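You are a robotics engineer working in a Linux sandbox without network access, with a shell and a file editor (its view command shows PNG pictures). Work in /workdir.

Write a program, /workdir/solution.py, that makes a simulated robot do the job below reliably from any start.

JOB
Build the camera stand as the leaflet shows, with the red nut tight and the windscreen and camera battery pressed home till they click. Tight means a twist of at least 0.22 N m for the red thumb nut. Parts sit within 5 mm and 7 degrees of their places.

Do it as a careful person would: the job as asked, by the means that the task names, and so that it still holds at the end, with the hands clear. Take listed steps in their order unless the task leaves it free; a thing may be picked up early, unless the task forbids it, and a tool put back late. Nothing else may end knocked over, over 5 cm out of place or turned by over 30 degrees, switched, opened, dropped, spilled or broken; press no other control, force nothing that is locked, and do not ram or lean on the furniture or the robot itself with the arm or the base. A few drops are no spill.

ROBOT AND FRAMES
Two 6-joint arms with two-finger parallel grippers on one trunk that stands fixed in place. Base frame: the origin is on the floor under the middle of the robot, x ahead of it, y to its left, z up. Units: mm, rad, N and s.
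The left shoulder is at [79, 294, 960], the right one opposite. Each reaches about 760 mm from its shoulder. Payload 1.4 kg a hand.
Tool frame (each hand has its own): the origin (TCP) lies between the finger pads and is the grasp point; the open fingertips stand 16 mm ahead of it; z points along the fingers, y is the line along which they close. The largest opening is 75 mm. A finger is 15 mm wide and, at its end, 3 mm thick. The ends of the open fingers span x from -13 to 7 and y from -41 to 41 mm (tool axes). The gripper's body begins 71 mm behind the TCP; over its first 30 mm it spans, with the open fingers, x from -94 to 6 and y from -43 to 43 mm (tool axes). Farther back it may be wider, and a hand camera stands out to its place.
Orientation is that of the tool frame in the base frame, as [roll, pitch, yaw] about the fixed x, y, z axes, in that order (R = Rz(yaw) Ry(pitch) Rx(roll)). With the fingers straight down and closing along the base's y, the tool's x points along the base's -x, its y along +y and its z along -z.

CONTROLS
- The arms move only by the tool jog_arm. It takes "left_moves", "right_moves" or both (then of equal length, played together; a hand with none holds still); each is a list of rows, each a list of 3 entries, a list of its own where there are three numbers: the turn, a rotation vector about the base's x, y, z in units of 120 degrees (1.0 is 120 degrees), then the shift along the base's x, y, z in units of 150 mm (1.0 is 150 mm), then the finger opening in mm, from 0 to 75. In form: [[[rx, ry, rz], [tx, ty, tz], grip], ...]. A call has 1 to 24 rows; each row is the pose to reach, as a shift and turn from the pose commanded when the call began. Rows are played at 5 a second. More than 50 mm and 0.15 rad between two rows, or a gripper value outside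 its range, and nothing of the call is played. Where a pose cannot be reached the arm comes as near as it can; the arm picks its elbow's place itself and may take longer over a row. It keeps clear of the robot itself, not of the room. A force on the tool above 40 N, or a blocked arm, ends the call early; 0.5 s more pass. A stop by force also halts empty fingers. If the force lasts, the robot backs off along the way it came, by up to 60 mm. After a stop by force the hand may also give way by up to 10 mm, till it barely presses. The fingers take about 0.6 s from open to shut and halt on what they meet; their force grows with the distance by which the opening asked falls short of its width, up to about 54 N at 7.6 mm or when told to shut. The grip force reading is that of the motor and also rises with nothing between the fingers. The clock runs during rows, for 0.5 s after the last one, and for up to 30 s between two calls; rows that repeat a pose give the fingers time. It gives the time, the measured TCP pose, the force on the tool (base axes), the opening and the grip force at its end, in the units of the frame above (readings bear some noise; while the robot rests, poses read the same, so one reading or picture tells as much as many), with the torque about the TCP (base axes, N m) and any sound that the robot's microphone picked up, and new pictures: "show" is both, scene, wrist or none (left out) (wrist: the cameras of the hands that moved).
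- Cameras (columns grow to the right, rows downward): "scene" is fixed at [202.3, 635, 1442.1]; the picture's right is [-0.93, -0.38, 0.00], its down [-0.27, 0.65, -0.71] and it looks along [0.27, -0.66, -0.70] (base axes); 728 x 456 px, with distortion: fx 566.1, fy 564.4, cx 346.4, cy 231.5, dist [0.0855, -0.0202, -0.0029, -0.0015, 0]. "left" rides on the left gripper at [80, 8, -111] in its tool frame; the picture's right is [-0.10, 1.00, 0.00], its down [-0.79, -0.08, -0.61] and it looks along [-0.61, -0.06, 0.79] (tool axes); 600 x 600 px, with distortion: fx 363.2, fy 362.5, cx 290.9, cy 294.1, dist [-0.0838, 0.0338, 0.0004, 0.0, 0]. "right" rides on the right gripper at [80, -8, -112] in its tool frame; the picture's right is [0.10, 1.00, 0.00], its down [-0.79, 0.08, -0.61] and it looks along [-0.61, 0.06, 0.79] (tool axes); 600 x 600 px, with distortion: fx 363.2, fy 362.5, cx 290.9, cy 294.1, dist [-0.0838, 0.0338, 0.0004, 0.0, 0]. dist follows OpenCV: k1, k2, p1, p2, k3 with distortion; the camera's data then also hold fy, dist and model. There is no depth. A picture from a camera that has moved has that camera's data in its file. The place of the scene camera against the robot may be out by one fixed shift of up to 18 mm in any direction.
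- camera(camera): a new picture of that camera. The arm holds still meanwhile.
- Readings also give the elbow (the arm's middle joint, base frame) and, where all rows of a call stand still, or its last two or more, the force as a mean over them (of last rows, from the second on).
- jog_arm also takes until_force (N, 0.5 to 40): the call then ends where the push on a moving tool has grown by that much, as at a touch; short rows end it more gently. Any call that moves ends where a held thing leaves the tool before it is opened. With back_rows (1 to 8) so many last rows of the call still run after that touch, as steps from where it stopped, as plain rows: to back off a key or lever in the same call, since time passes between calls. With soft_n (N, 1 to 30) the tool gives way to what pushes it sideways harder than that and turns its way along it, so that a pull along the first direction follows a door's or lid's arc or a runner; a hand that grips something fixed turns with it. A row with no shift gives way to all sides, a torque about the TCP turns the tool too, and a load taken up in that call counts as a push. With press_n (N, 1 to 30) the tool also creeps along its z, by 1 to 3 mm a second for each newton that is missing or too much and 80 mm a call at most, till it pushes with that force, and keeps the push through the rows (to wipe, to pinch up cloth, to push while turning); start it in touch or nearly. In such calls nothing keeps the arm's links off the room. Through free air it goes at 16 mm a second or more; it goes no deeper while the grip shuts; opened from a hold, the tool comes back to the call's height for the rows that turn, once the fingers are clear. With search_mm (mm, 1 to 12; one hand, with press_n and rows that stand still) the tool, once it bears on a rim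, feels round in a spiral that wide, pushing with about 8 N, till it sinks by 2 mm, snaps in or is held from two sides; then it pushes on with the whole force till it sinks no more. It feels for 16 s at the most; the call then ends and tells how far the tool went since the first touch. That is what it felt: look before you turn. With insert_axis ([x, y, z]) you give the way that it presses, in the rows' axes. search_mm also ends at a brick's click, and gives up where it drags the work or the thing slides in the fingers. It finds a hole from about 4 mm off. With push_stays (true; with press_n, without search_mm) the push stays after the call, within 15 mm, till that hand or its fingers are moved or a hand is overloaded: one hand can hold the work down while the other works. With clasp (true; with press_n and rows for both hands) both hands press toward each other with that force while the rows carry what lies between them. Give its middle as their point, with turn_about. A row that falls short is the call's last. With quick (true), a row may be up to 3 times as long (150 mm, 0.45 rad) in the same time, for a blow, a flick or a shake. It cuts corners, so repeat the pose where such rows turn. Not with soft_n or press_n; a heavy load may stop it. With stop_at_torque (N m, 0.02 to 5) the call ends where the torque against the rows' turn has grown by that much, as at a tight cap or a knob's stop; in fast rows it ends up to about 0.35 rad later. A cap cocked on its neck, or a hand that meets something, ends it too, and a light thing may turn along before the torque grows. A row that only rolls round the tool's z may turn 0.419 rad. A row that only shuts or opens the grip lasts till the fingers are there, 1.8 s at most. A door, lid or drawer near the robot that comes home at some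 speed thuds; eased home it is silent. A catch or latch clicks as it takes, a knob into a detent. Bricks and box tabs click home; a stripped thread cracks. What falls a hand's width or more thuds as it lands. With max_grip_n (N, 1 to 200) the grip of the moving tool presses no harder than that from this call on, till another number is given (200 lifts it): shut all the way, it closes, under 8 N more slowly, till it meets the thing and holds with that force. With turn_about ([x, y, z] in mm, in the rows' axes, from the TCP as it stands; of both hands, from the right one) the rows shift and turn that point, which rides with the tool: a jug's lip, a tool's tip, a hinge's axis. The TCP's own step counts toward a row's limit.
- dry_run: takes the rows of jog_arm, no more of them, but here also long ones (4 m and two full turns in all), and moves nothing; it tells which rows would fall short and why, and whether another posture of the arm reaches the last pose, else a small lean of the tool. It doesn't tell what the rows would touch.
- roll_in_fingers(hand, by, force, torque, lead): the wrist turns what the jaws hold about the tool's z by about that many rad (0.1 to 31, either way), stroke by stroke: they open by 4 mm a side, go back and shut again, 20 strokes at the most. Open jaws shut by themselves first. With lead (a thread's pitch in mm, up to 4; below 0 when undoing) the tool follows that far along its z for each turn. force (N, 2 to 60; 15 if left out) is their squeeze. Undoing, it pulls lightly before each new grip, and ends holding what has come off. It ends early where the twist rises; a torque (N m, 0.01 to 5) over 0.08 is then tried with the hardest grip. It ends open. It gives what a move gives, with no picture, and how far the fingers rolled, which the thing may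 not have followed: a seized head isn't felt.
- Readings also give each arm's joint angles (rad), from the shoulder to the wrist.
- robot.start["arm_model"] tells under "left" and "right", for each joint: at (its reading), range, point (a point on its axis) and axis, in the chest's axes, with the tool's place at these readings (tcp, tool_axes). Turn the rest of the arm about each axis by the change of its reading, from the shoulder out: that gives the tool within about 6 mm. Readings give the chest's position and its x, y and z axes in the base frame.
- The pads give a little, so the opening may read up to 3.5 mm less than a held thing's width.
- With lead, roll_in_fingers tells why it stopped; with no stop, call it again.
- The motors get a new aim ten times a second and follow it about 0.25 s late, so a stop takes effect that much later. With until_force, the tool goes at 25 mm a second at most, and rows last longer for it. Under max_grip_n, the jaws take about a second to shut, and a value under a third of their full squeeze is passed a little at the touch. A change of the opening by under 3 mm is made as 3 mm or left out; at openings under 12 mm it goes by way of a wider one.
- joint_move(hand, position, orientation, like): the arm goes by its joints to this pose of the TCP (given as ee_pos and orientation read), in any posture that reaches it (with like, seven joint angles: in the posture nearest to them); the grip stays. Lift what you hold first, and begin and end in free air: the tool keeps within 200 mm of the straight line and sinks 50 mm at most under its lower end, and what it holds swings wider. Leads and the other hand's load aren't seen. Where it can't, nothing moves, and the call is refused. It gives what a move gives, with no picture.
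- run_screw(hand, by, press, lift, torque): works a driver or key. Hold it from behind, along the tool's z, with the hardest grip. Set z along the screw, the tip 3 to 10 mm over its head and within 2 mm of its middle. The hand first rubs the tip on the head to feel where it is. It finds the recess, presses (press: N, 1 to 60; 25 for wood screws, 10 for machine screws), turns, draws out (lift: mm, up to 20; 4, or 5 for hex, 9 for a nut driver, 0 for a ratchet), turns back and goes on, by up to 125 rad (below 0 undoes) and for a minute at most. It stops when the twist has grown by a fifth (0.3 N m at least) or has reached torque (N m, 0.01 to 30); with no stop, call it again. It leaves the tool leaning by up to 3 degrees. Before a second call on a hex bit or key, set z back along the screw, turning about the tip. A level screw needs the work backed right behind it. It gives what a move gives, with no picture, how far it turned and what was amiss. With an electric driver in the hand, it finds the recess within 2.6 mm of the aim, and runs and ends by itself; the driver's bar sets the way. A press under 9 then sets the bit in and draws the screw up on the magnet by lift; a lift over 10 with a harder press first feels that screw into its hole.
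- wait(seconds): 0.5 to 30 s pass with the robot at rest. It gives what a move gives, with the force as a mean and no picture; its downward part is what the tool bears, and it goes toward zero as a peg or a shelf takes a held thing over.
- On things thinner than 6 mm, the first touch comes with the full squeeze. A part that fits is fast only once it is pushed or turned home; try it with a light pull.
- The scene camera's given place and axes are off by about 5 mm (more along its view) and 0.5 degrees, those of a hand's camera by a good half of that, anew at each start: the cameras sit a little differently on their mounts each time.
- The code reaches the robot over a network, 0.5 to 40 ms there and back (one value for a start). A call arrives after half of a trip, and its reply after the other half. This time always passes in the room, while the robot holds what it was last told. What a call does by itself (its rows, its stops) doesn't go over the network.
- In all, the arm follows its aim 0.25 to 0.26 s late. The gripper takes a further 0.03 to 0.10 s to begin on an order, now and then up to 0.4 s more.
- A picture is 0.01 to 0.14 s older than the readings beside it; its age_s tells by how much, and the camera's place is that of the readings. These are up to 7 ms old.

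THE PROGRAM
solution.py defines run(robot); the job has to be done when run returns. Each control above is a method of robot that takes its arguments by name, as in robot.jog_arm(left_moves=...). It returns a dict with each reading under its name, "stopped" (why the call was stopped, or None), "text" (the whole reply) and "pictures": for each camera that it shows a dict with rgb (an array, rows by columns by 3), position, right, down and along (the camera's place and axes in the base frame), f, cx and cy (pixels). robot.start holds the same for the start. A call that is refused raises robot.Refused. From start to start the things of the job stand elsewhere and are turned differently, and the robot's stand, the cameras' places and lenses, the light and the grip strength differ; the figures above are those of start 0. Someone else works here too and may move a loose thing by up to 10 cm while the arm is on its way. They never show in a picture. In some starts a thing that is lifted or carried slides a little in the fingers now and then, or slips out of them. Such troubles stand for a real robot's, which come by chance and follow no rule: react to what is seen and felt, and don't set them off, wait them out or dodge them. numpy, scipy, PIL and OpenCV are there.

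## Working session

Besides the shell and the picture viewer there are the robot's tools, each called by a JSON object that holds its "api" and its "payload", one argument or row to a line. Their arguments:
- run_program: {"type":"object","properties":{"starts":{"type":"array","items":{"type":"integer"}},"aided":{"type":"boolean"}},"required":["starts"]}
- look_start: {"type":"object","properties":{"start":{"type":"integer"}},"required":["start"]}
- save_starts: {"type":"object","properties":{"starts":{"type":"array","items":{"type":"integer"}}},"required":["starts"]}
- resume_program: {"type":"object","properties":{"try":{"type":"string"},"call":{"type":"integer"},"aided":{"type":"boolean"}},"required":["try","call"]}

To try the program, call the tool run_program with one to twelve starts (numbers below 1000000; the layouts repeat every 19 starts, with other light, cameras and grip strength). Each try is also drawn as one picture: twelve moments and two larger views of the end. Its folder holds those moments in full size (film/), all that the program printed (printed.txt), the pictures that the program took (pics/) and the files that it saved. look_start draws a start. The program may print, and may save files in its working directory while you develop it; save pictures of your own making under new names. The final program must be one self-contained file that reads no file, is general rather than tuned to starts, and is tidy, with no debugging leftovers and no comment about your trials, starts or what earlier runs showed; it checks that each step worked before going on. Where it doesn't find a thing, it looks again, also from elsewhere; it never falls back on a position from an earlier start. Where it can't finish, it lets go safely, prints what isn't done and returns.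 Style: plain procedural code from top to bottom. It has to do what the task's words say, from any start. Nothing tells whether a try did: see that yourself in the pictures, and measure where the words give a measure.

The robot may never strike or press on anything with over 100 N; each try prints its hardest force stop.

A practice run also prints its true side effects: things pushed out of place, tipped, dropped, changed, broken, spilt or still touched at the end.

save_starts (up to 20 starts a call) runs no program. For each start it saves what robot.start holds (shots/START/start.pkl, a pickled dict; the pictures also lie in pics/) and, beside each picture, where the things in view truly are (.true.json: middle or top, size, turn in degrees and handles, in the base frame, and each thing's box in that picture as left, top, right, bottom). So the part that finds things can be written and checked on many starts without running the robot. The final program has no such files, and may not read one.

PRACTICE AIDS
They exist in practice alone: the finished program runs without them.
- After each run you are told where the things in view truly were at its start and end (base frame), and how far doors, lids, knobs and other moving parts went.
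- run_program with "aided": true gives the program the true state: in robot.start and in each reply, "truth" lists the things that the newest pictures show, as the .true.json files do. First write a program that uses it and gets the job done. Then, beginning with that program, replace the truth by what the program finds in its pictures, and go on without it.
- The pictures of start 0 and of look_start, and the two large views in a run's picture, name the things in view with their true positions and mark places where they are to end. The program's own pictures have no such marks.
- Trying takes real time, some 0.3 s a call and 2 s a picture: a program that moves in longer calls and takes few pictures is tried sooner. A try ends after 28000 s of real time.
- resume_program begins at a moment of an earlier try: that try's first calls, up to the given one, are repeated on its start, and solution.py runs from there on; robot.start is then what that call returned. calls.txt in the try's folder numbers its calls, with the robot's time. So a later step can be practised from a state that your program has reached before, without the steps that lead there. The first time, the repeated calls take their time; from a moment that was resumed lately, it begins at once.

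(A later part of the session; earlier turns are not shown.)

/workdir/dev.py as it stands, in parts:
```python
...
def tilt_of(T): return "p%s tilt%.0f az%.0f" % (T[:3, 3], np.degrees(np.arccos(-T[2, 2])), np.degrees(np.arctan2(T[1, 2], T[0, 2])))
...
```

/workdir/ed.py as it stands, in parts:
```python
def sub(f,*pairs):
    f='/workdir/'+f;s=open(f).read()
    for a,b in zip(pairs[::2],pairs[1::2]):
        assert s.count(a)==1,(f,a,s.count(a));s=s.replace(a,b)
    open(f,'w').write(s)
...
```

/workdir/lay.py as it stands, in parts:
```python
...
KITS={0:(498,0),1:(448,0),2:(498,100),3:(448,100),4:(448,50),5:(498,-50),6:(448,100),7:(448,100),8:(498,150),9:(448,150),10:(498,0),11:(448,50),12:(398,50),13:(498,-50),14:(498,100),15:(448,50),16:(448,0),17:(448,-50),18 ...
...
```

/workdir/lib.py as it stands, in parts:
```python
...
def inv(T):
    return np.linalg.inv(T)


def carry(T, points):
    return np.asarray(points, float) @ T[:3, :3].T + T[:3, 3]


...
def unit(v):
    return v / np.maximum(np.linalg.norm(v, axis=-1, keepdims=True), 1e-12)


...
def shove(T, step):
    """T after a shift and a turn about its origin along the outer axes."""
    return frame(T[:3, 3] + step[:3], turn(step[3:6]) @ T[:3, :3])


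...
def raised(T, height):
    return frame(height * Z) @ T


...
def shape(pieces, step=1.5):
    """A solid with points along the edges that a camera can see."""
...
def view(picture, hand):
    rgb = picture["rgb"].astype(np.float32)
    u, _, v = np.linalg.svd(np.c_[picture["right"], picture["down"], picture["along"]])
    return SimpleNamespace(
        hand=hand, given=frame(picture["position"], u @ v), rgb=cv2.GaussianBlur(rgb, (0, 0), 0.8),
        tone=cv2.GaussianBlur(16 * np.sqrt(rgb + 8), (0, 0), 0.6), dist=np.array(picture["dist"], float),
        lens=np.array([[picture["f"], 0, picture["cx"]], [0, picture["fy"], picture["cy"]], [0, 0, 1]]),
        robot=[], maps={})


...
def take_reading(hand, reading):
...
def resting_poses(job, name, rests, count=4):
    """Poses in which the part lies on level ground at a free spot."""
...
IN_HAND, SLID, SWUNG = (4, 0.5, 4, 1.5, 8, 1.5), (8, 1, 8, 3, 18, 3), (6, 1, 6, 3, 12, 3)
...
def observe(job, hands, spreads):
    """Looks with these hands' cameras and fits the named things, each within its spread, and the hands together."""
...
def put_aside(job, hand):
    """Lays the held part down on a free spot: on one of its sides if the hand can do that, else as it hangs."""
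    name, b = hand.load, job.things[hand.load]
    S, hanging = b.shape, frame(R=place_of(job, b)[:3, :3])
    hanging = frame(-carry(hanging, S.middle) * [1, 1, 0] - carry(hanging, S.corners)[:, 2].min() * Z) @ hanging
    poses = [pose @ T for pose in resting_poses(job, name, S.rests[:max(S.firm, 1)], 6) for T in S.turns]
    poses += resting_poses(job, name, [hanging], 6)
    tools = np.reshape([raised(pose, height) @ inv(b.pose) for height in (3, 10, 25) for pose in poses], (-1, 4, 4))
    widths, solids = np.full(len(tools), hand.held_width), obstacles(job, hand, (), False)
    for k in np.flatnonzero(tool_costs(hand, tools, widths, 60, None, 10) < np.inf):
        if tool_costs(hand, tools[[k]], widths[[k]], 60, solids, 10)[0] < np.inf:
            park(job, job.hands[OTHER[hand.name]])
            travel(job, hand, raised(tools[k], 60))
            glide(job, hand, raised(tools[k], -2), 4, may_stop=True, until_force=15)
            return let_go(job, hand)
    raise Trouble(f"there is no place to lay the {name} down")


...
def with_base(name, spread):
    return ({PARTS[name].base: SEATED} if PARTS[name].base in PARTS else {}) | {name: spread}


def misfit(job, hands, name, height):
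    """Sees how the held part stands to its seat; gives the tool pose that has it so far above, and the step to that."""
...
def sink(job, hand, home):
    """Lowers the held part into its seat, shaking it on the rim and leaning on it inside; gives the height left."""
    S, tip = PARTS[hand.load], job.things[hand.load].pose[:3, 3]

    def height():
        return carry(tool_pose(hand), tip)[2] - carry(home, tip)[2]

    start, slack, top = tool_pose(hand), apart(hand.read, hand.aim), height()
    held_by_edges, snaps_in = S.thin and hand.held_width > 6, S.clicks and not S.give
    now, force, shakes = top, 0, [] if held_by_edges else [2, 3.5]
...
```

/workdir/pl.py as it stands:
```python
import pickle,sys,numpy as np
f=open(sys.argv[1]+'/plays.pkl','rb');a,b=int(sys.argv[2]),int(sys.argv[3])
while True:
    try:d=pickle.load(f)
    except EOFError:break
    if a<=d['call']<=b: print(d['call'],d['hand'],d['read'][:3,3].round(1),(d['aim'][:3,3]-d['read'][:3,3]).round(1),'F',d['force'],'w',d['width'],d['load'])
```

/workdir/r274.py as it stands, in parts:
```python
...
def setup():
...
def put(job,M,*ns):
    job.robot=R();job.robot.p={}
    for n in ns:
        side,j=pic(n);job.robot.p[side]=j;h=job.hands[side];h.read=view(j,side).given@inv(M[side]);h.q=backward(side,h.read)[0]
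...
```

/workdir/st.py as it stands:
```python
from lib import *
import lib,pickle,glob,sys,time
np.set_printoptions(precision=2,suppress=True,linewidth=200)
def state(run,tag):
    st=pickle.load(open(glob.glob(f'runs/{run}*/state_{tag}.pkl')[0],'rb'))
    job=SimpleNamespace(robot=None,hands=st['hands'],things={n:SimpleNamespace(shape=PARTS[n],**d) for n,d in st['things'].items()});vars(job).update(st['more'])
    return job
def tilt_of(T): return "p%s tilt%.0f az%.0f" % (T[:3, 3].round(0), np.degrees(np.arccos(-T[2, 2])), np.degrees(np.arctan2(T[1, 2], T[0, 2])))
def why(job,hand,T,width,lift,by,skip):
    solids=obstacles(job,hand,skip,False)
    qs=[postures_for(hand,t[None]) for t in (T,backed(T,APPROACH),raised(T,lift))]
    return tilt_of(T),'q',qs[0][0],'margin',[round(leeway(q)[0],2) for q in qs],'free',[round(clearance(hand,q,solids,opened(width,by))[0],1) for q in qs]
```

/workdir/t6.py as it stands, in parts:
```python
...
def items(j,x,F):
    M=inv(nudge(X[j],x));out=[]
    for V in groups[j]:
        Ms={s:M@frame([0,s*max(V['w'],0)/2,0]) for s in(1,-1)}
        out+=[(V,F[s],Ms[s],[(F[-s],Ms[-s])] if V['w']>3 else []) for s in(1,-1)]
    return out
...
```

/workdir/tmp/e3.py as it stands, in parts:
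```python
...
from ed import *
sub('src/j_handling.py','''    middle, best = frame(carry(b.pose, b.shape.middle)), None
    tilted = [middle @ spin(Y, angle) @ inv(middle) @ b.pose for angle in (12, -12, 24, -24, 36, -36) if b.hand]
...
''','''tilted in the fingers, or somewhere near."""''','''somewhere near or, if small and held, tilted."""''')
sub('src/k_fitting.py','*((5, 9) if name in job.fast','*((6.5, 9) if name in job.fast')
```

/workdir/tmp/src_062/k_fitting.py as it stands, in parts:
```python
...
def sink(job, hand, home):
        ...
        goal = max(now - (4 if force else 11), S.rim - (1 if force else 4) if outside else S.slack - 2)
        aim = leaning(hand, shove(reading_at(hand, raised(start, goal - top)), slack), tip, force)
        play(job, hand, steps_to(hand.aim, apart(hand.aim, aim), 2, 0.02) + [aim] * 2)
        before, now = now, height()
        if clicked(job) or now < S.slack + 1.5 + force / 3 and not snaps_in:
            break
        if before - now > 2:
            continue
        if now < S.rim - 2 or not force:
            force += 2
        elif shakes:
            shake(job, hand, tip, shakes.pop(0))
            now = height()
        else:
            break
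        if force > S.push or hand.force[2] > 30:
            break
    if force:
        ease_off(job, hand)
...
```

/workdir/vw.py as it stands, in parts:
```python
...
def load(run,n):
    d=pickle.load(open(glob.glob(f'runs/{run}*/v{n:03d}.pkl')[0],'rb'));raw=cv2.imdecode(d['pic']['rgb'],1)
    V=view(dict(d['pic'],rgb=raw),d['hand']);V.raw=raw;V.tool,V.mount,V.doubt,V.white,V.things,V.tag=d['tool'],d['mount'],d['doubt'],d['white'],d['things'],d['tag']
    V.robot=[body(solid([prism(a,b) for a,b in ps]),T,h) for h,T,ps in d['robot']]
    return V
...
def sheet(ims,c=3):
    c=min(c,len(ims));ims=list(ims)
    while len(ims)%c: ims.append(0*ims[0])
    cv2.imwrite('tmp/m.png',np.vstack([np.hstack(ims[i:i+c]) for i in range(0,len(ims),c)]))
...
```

```bash
cd /workdir && cat mk.py; cat fell.py; grep -n STIFFNESS src/*.py
```

```text
"""python mk.py [stop=NAME] [from=RUN:NAME] [add=file]  -> solution.py (practice build) and lib.py"""
import sys,glob,base64,pickle
o=dict(a.split('=') for a in sys.argv[1:])
src=''.join(open(f).read() for f in sorted(glob.glob('src/*.py')));open('lib.py','w').write(src)
if 'final' in o: open('solution.py','w').write(src);sys.exit()
s=src+open('dev.py').read()
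if 'stop' in o: s+=f'STOP_AFTER={o["stop"]!r}\n'
if 'from' in o:
    run,name=o['from'].split(':');f=glob.glob(f'runs/{run}*/state_{name}.pkl')[0];d=open(f,'rb').read()
    s+=f'STATE={base64.b64encode(d)!r}\nFROM={name!r}\n';print('resume',f.split('/')[1],'call',pickle.loads(d)['calls'])
if 'add' in o: s+=open(o['add']).read()
open('solution.py','w').write(s);compile(s,'solution.py','exec')

_s2 = survey
def survey(job):
    _s2(job)
    for hand in job.hands.values():
        take_reading(hand, job.robot.start); hand.aim = hand.read; hand.grip = round(hand.width)
    job.done = {"lamp"}; job.things["diffuser"].pose = seat_of(job, "diffuser")
    attempt(job, inspect, [job.hands["left"], job.hands["right"]], "diffuser")
src/c_arm.py:9:STIFFNESS = np.array([400, 400, 400, 12, 12, 12]) * 1000.0
src/f_motion.py:156:    return forward(hand.name, q + force * twists(hand, q, tip) / STIFFNESS)[0][0]
```

```bash
cd /workdir && python - <<'E'
from r274 import *
job,M=setup();hands=[job.hands['right'],job.hands['left']]
for n in (62,67):
    put(job,M,n,n+1);observe(job,hands,with_base('lamp',IN_HAND))
job.done=set();job.robot=None
import os;os.makedirs('runs/900_x',exist_ok=True)
st=dict(hands=job.hands,things={n:{k:v for k,v in vars(b).items() if k!='shape'} for n,b in job.things.items()},calls=52,n=0,more={k:v for k,v in vars(job).items() if k not in('robot','hands','things','views')})
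pickle.dump(st,open('runs/900_x/state_jam.pkl','wb'))
E
cat > jam.py <<'E'

_s2 = survey
def survey(job):
    _s2(job)
    for hand in job.hands.values():
        take_reading(hand, job.robot.start); hand.aim = hand.read
    hand = job.hands["right"]; hand.grip = 0; job.hands["left"].grip = 75; hands = [hand, job.hands["left"]]
    hand.aim = shove(hand.read, np.r_[0.8, 0.8, 2.9, 0, 0, 0])
    pose, step = misfit(job, hands, "lamp", 31.3)
    sink(job, hand, raised(pose, -31.3))
    misfit(job, hands, "lamp", 0)
    raise SystemExit
E
python mk.py from=900:jam add=jam.py
```

```text
resume 900_x call 52
```

{"api": "resume_program", "payload": {
  "try": "062_start274",
  "call": 52
}}

```text
start 274: the program ran to its end; ended at 192 s after 13 calls; force stops 0; side effects: rig lamp is still touched; picture: runs/064_start274/film.png
truly, at the start (base frame, mm): silver post middle [603.0, 325.0, 839.0], turned -90.0 degrees; blue camera arm middle [598.0, 416.0, 755.0], turned 115.0 degrees; black camera middle [459.0, -27.0, 774.0], turned -115.0 degrees; small lamp middle [694.0, 71.0, 773.0], turned -180.0 degrees; white diffuser middle [528.0, -105.0, 770.0], turned -90.0 degrees; silver microphone middle [618.0, -120.0, 789.0], turned -90.0 degrees; red thumb nut middle [370.0, -3.0, 756.0], turned 158.0 degrees; yellow camera battery middle [379.0, -154.0, 751.0], turned 95.0 degrees; orange windscreen middle [350.0, 61.0, 759.0], turned -171.0 degrees; stand plate middle [498.0, 150.0, 767.0], turned -90.0 degrees; grey kit board middle [508.0, 150.0, 755.0], turned -90.0 degrees
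truly, at the end (base frame, mm): silver post middle [603.0, 325.0, 839.0], turned -90.0 degrees; blue camera arm middle [598.0, 416.0, 755.0], turned 115.0 degrees; black camera middle [459.0, -27.0, 774.0], turned -115.0 degrees; small lamp middle [559.0, 224.0, 828.0], turned -92.0 degrees; white diffuser middle [528.0, -105.0, 770.0], turned -90.0 degrees; silver microphone middle [618.0, -120.0, 789.0], turned -90.0 degrees; red thumb nut middle [370.0, -3.0, 756.0], turned 158.0 degrees; orange windscreen middle [350.0, 61.0, 759.0], turned -171.0 degrees; stand plate middle [498.0, 150.0, 767.0], turned -90.0 degrees; grey kit board middle [508.0, 150.0, 755.0], turned -90.0 degrees; stand leaflet middle [788.0, 150.0, 873.0], turned -90.0 degrees; grey tray middle [788.0, 525.0, 760.0], turned -90.0 degrees; yellow cloth middle [796.0, 546.0, 763.0], its own corners [[817.0, 435.0, 745.0], [827.0, 549.0, 745.0], [717.0, 622.0, 745.0], [851.0, 514.0, 745.0]], 21% lying open
```

```bash
cd /workdir && cut -c1-220 runs/064_start274/log.txt; python pl.py runs/064_start274 0 100 2>&1 | cut -c1-200 | head -20
```

```text
[54 0s] o002 r kit0.82 (-0.1 0.2 0.2|-0.0 -0.0 0.0) l kit0.86 (-0.2 -0.3 0.0|-0.0 0.0 -0.1) lamp 0.90/1065 (-0.0 -0.0 0.0|-0.0 -0.0 -0.0)
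[54 0s] misfit 31.3 (-0.4 0.0 0.3|-0.3 -0.0 0.3) F [-4.8 -6.4  3.7]
[56 177s]   lean 2 tip [64.8 79.4 32. ] F [-6.6 -8.3  6.5]
[57 178s]   lean 4 tip [62.9 76.5 30.6] F [ 4.4  5.7 -3.6]
[58 181s]   lean 4 tip [62.6 75.9 27.5] F [-6.8 -8.   8.6]
[59 182s]   lean 6 tip [64.  75.9 28.6] F [-3.9 -3.1  5.6]
[60 185s]   lean 8 tip [63.4 75.5 27.3] F [0.7 1.6 4.2]
[61 187s]   lean 8 tip [63.1 75.  23.9] F [-7.1 -7.3 12. ]
[63 192s] sink 9 reached 15.9 (-1.5 -3.7 21.3|2.2 -1.9 -2.2) F [-10.  -11.3   5.7]
[65 192s] o004 r kit0.79 (-1.5 0.6 1.2|0.1 -0.1 -0.2) l kit0.86 (-0.3 -0.9 0.1|-0.0 0.0 -0.1) lamp 0.90/1026 (-0.0 0.0 0.0|0.0 -0.0 -0.0)
[65 192s] misfit 0 (-0.3 -0.3 -23.4|-2.3 1.8 2.0) F [-10.  -11.3   5.7]
[65 192s] STATE end 65
[65 192s] END real 21 s
55 right [555.3 208.9 873. ] [ 0.8 -0.1  1.2] F [-5.47 -7.03  4.7 ] w 39.5 lamp
56 right [555.1 208.5 873.4] [ 0.9  0.4 -8.5] F [-6.62 -8.28  6.54] w 39.5 lamp
57 right [555.1 208.  872.5] [ 0.9  0.4 -9. ] F [ 4.38  5.71 -3.64] w 39.5 lamp
58 right [554.6 207.8 869.5] [  0.7  -0.2 -25.4] F [-6.83 -8.04  8.64] w 39.5 lamp
59 right [555.2 206.5 870.2] [  0.1   1.1 -29.2] F [-3.92 -3.13  5.63] w 39.5 lamp
60 right [555.  206.4 869. ] [ -0.7  -0.1 -40.6] F [0.67 1.63 4.15] w 39.5 lamp
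61 right [555.1 206.7 865.8] [ -2.1  -2.2 -52.3] F [-7.06 -7.32 12.02] w 39.5 lamp
62 right [554.6 206.6 864.8] [ -1.7  -2.1 -54.6] F [-11.95 -12.35  14.61] w 39.5 lamp
63 right [553.2 204.6 870.3] [ 1.4  2.  -5.5] F [-10.  -11.3   5.7] w 39.5 lamp
```

```bash
cd /workdir && python - <<'E'
from ed import *
sub('src/k_fitting.py', """        if now < S.rim - 2 or not force:
            force += 2
""", """        wedged = S.base == "kit" and force >= 4 and now > S.rim - 3 - force and shakes
        if now < S.rim - 2 and not wedged or not force:
            force += 2
""")
E
python mk.py from=900:jam add=jam.py
```

```text
resume 900_x call 52
```

{"api": "resume_program", "payload": {
  "try": "062_start274",
  "call": 52
}}

```text
start 274: the program ran to its end; ended at 192 s after 12 calls; force stops 0; side effects: rig lamp is still touched; picture: runs/065_start274/film.png
truly, at the start (base frame, mm): silver post middle [603.0, 325.0, 839.0], turned -90.0 degrees; blue camera arm middle [598.0, 416.0, 755.0], turned 115.0 degrees; black camera middle [459.0, -27.0, 774.0], turned -115.0 degrees; small lamp middle [694.0, 71.0, 773.0], turned -180.0 degrees; white diffuser middle [528.0, -105.0, 770.0], turned -90.0 degrees; silver microphone middle [618.0, -120.0, 789.0], turned -90.0 degrees; red thumb nut middle [370.0, -3.0, 756.0], turned 158.0 degrees; yellow camera battery middle [379.0, -154.0, 751.0], turned 95.0 degrees; orange windscreen middle [350.0, 61.0, 759.0], turned -171.0 degrees; stand plate middle [498.0, 150.0, 767.0], turned -90.0 degrees; grey kit board middle [508.0, 150.0, 755.0], turned -90.0 degrees
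truly, at the end (base frame, mm): silver post middle [603.0, 325.0, 839.0], turned -90.0 degrees; blue camera arm middle [598.0, 416.0, 755.0], turned 115.0 degrees; black camera middle [459.0, -27.0, 774.0], turned -115.0 degrees; small lamp middle [559.0, 226.0, 805.0], turned -92.0 degrees; white diffuser middle [528.0, -105.0, 770.0], turned -90.0 degrees; silver microphone middle [618.0, -120.0, 789.0], turned -90.0 degrees; red thumb nut middle [370.0, -3.0, 756.0], turned 158.0 degrees; orange windscreen middle [350.0, 61.0, 759.0], turned -171.0 degrees; stand plate middle [498.0, 150.0, 767.0], turned -90.0 degrees; grey kit board middle [508.0, 150.0, 755.0], turned -90.0 degrees; stand leaflet middle [788.0, 150.0, 873.0], turned -90.0 degrees; grey tray middle [788.0, 525.0, 760.0], turned -90.0 degrees; yellow cloth middle [796.0, 546.0, 763.0], its own corners [[817.0, 435.0, 745.0], [827.0, 549.0, 745.0], [717.0, 622.0, 745.0], [851.0, 514.0, 745.0]], 21% lying open
```

```bash
cd /workdir && cut -c1-220 runs/065_start274/log.txt; python pl.py runs/065_start274 0 100 2>&1 | cut -c1-200 | head -20
```

```text
[54 0s] o002 r kit0.80 (0.1 -0.1 -0.1|-0.0 -0.0 -0.0) l kit0.86 (-0.1 0.1 0.1|0.0 0.0 -0.0) lamp 0.89/1066 (-0.0 0.0 0.0|0.0 -0.0 0.0)
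[54 0s] misfit 31.3 (-0.1 -0.2 0.2|-0.3 -0.0 0.3) F [-4.  -6.6  2.4]
[56 177s]   lean 2 tip [65.  78.9 31.8] F [-3.2 -4.   5. ]
[57 178s]   lean 4 tip [64.1 76.8 30.9] F [ 1.3  2.4 -0.7]
[58 181s]   lean 4 tip [63.3 75.8 28.7] F [-0.8 -0.5  3.4]
[59 182s] shake 2 slack (-0.1 0.7 -27.3|-5.9 3.6 0.6) F [-8.2 -8.7  9. ]
[60 187s]   lean 4 tip [58.5 75.2 13.2] F [2.1 0.3 0.8]
[62 192s] sink 8 reached -2.4 (-1.1 -1.9 -0.1|-0.1 -0.5 -1.0) F [-4.5 -3.1  4.8]
[64 192s] o004 r kit0.77 (-1.7 1.2 0.2|0.0 -0.0 0.2) l kit0.84 (-0.1 -0.5 -0.2|-0.0 -0.0 -0.1) lamp 0.89/950 (0.0 -0.0 -0.0|-0.0 0.0 -0.0)
[64 192s] misfit 0 (-2.0 1.0 -0.3|-0.5 1.6 2.4) F [-4.5 -3.1  4.8]
[64 192s] STATE end 64
[64 192s] END real 20 s
55 right [555.  208.8 872.8] [0.8 0.3 1.5] F [-4.38 -5.72  3.91] w 39.5 lamp
56 right [555.3 208.3 873.3] [ 0.4  0.9 -8.6] F [-3.24 -4.04  4.96] w 39.5 lamp
57 right [555.3 207.  872.6] [  0.3   1.7 -13.5] F [ 1.3   2.41 -0.7 ] w 39.5 lamp
58 right [555.  207.2 870.6] [  0.    0.7 -26. ] F [-0.82 -0.49  3.4 ] w 39.5 lamp
59 right [555.1 207.2 869.6] [ -0.1   0.7 -27.3] F [-8.22 -8.71  8.96] w 39.5 lamp
60 right [553.1 209.6 855.8] [  1.9  -1.7 -13.5] F [2.1 0.3 0.8] w 39.2 lamp
61 right [554.3 207.7 847. ] [  0.4   0.3 -20.1] F [-10.83 -11.53  10.19] w 39.2 lamp
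62 right [553.5 206.8 849. ] [ 0.8  0.9 -2. ] F [-4.5 -3.1  4.8] w 39.2 lamp
```

```bash
cd /workdir && python - <<'E'
from ed import *
sub('src/j_handling.py', '''    """Lays the held part down on a free spot: on one of its sides if the hand can do that, else as it hangs."""
''', '''    """Lays the held part on a free spot where it falls least: on a side, or as it hangs, far from the table's edge."""
''', '''    poses = [pose @ T for pose in resting_poses(job, name, S.rests[:max(S.firm, 1)], 6) for T in S.turns]
    poses += resting_poses(job, name, [hanging], 6)
    tools = np.reshape([raised(pose, height) @ inv(b.pose) for height in (3, 10, 25) for pose in poses], (-1, 4, 4))
''', '''    fall = max(carry(hanging, S.core)[2] - carry(S.rests[0], S.core)[2], 0)
    poses = [(0, pose @ T) for pose in resting_poses(job, name, S.rests[:max(S.firm, 1)], 6) for T in S.turns]
    poses += [(fall * (1 - carry(pose, S.core)[0] / 300), pose) for pose in resting_poses(job, name, [hanging], 6)]
    ways = sorted(product((3, 10, 25), poses), key=lambda way: way[0] + way[1][0])
    tools = np.reshape([raised(pose, height) @ inv(b.pose) for height, (_, pose) in ways], (-1, 4, 4))
''')
sub('src/k_fitting.py', '''"""Lowers the held part into its seat, shaking it on the rim and leaning on it inside; gives the height left."""''',
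 '''"""Lowers the held part into its seat, shaking it at the mouth and leaning on it inside; gives the height left."""''',
 '''        wedged = S.base == "kit" and force >= 4 and now > S.rim - 3 - force and shakes
        if now < S.rim - 2 and not wedged or not force:
''', '''        wedged = S.base == "kit" and force >= 4 and now > S.rim - 3 - force
        if not force or now < S.rim - 2 and not (wedged and shakes):
''')
E
python mk.py && python lint.py && cat > t8.py <<'E'
from r274 import *
import lib
job,M=setup();hand=job.hands['right']
put(job,M,106,107);observe(job,[job.hands['right'],job.hands['left']],with_base('lamp',IN_HAND));put(job,M,112)
b=job.things['lamp']
lib.park=lambda *a:0;lib.travel=lambda *a:0;lib.let_go=lambda *a:0
lib.glide=lambda job,hand,T,*a,**k:print(carry(T@b.pose,b.shape.middle),(T@b.pose)[2,:3],tilt_of(T))
t=time.time();lib.put_aside(job,hand);print(time.time()-t)
E
python t8.py
python - <<'E'
from mont import *
ims=[]
for s in (269,270,273):
    im=cv2.imread(f'runs/062_start{s}/film.png');ims.append(im[600:,:])
cv2.imwrite('tmp/m.png',np.vstack(ims))
E
```

```text
unused global run
attrs never read set()
no docstring []
[-20.  -40.   60.8] [ 0. -1.  0.] p[-20.  -8.  81.] tilt76 az2
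0.07857990264892578
```

View /workdir/tmp/m.png

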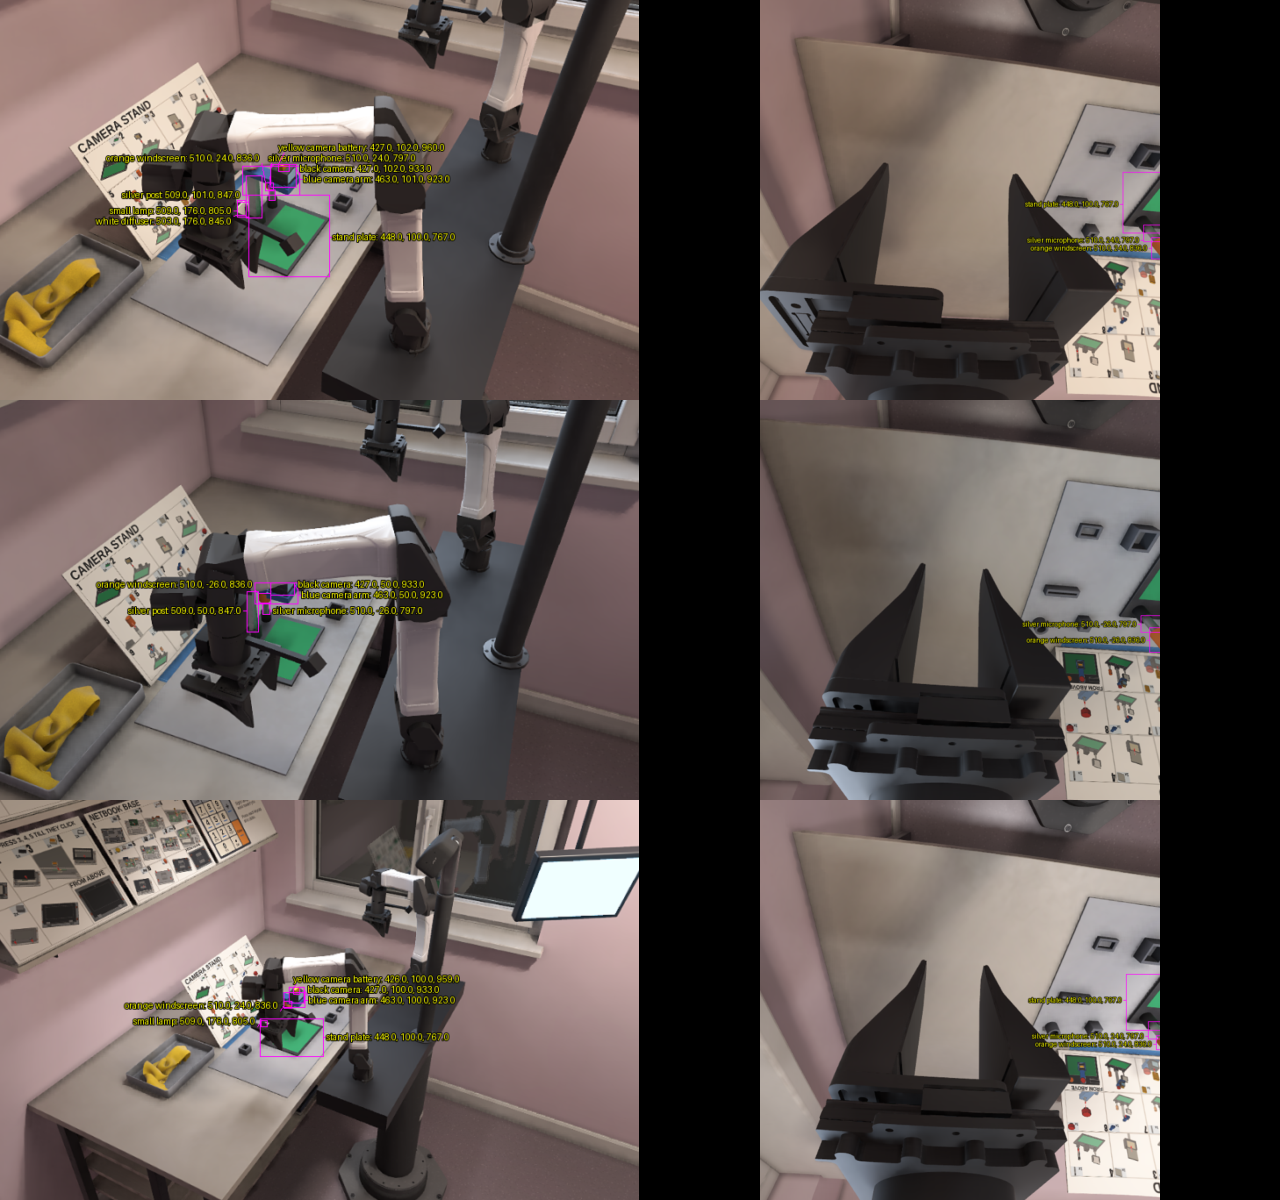

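```bash
cd /workdir && cat > last.py <<'E'
"""python last.py RUN START... : the latest hand pictures that best show the lamp's face and the nut"""
from vw import *
import json
from lay import KITS
run=sys.argv[1];ims=[]
for s in map(int,sys.argv[2:]):
    kx,ky=KITS[s%19][:2];fs=sorted(glob.glob(f'runs/{run}_start{s}/pics/*_[lr]*t.png'))
    for target,half,facing in (((kx+56,ky+76,845),55,True),((kx+45,ky,935),60,False)):
        best=[]
        for n,f in enumerate(fs[-14:]):
            j=json.load(open(f[:-3]+'json'));d=np.array(target)-j['position'];c=np.array([j['right'],j['down'],j['along']])@d
            u=np.array([j['cx'],j['cy']])+j['f']*c[:2]/c[2]
            if c[2]>0 and np.abs(u-300).max()<270 and u[1]<(330 if abs(u[0]-300)<230 else 420): best.append((n*0.03+(unit(d)[0] if facing else 0),f,u,c[2],j))
        for _,f,u,z,j in sorted(best,key=lambda b:-b[0])[:2 if facing else 1]:
            sc=260/(2*half*363/z);up=np.array([j['right'][2],j['down'][2]])
            A=cv2.getRotationMatrix2D((float(u[0]),float(u[1])),np.degrees(np.arctan2(up[0],-up[1])),sc);A[:,2]+=130-u
            im=cv2.warpAffine((255*(cv2.imread(f)/255.)**.7).astype(np.uint8),A,(260,260),flags=cv2.INTER_CUBIC)
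            cv2.putText(im,f'{s} {f.split("/")[-1][:-4]}/{fs[-1].split("/")[-1][:3]}',(3,14),0,0.45,(0,255,255),1);ims.append(im)
sheet(ims,6)
E
python -c "
from lay import KITS;print(KITS)"; python last.py 062 269 270 273
```

```text
{0: (498, 0), 1: (448, 0), 2: (498, 100), 3: (448, 100), 4: (448, 50), 5: (498, -50), 6: (448, 100), 7: (448, 100), 8: (498, 150), 9: (448, 150), 10: (498, 0), 11: (448, 50), 12: (398, 50), 13: (498, -50), 14: (498, 100), 15: (448, 50), 16: (448, 0), 17: (448, -50), 18: (498, 0)}
```

View /workdir/tmp/m.png

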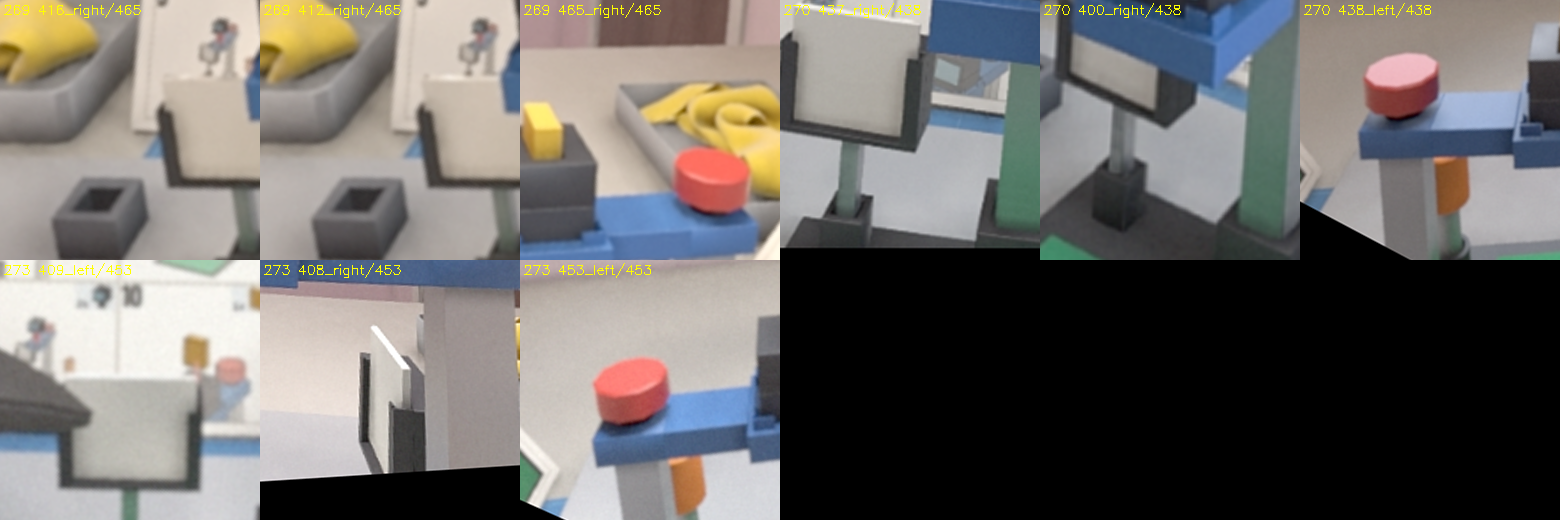

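```bash
cd /workdir && python mk.py
```

```text
(no output)
```

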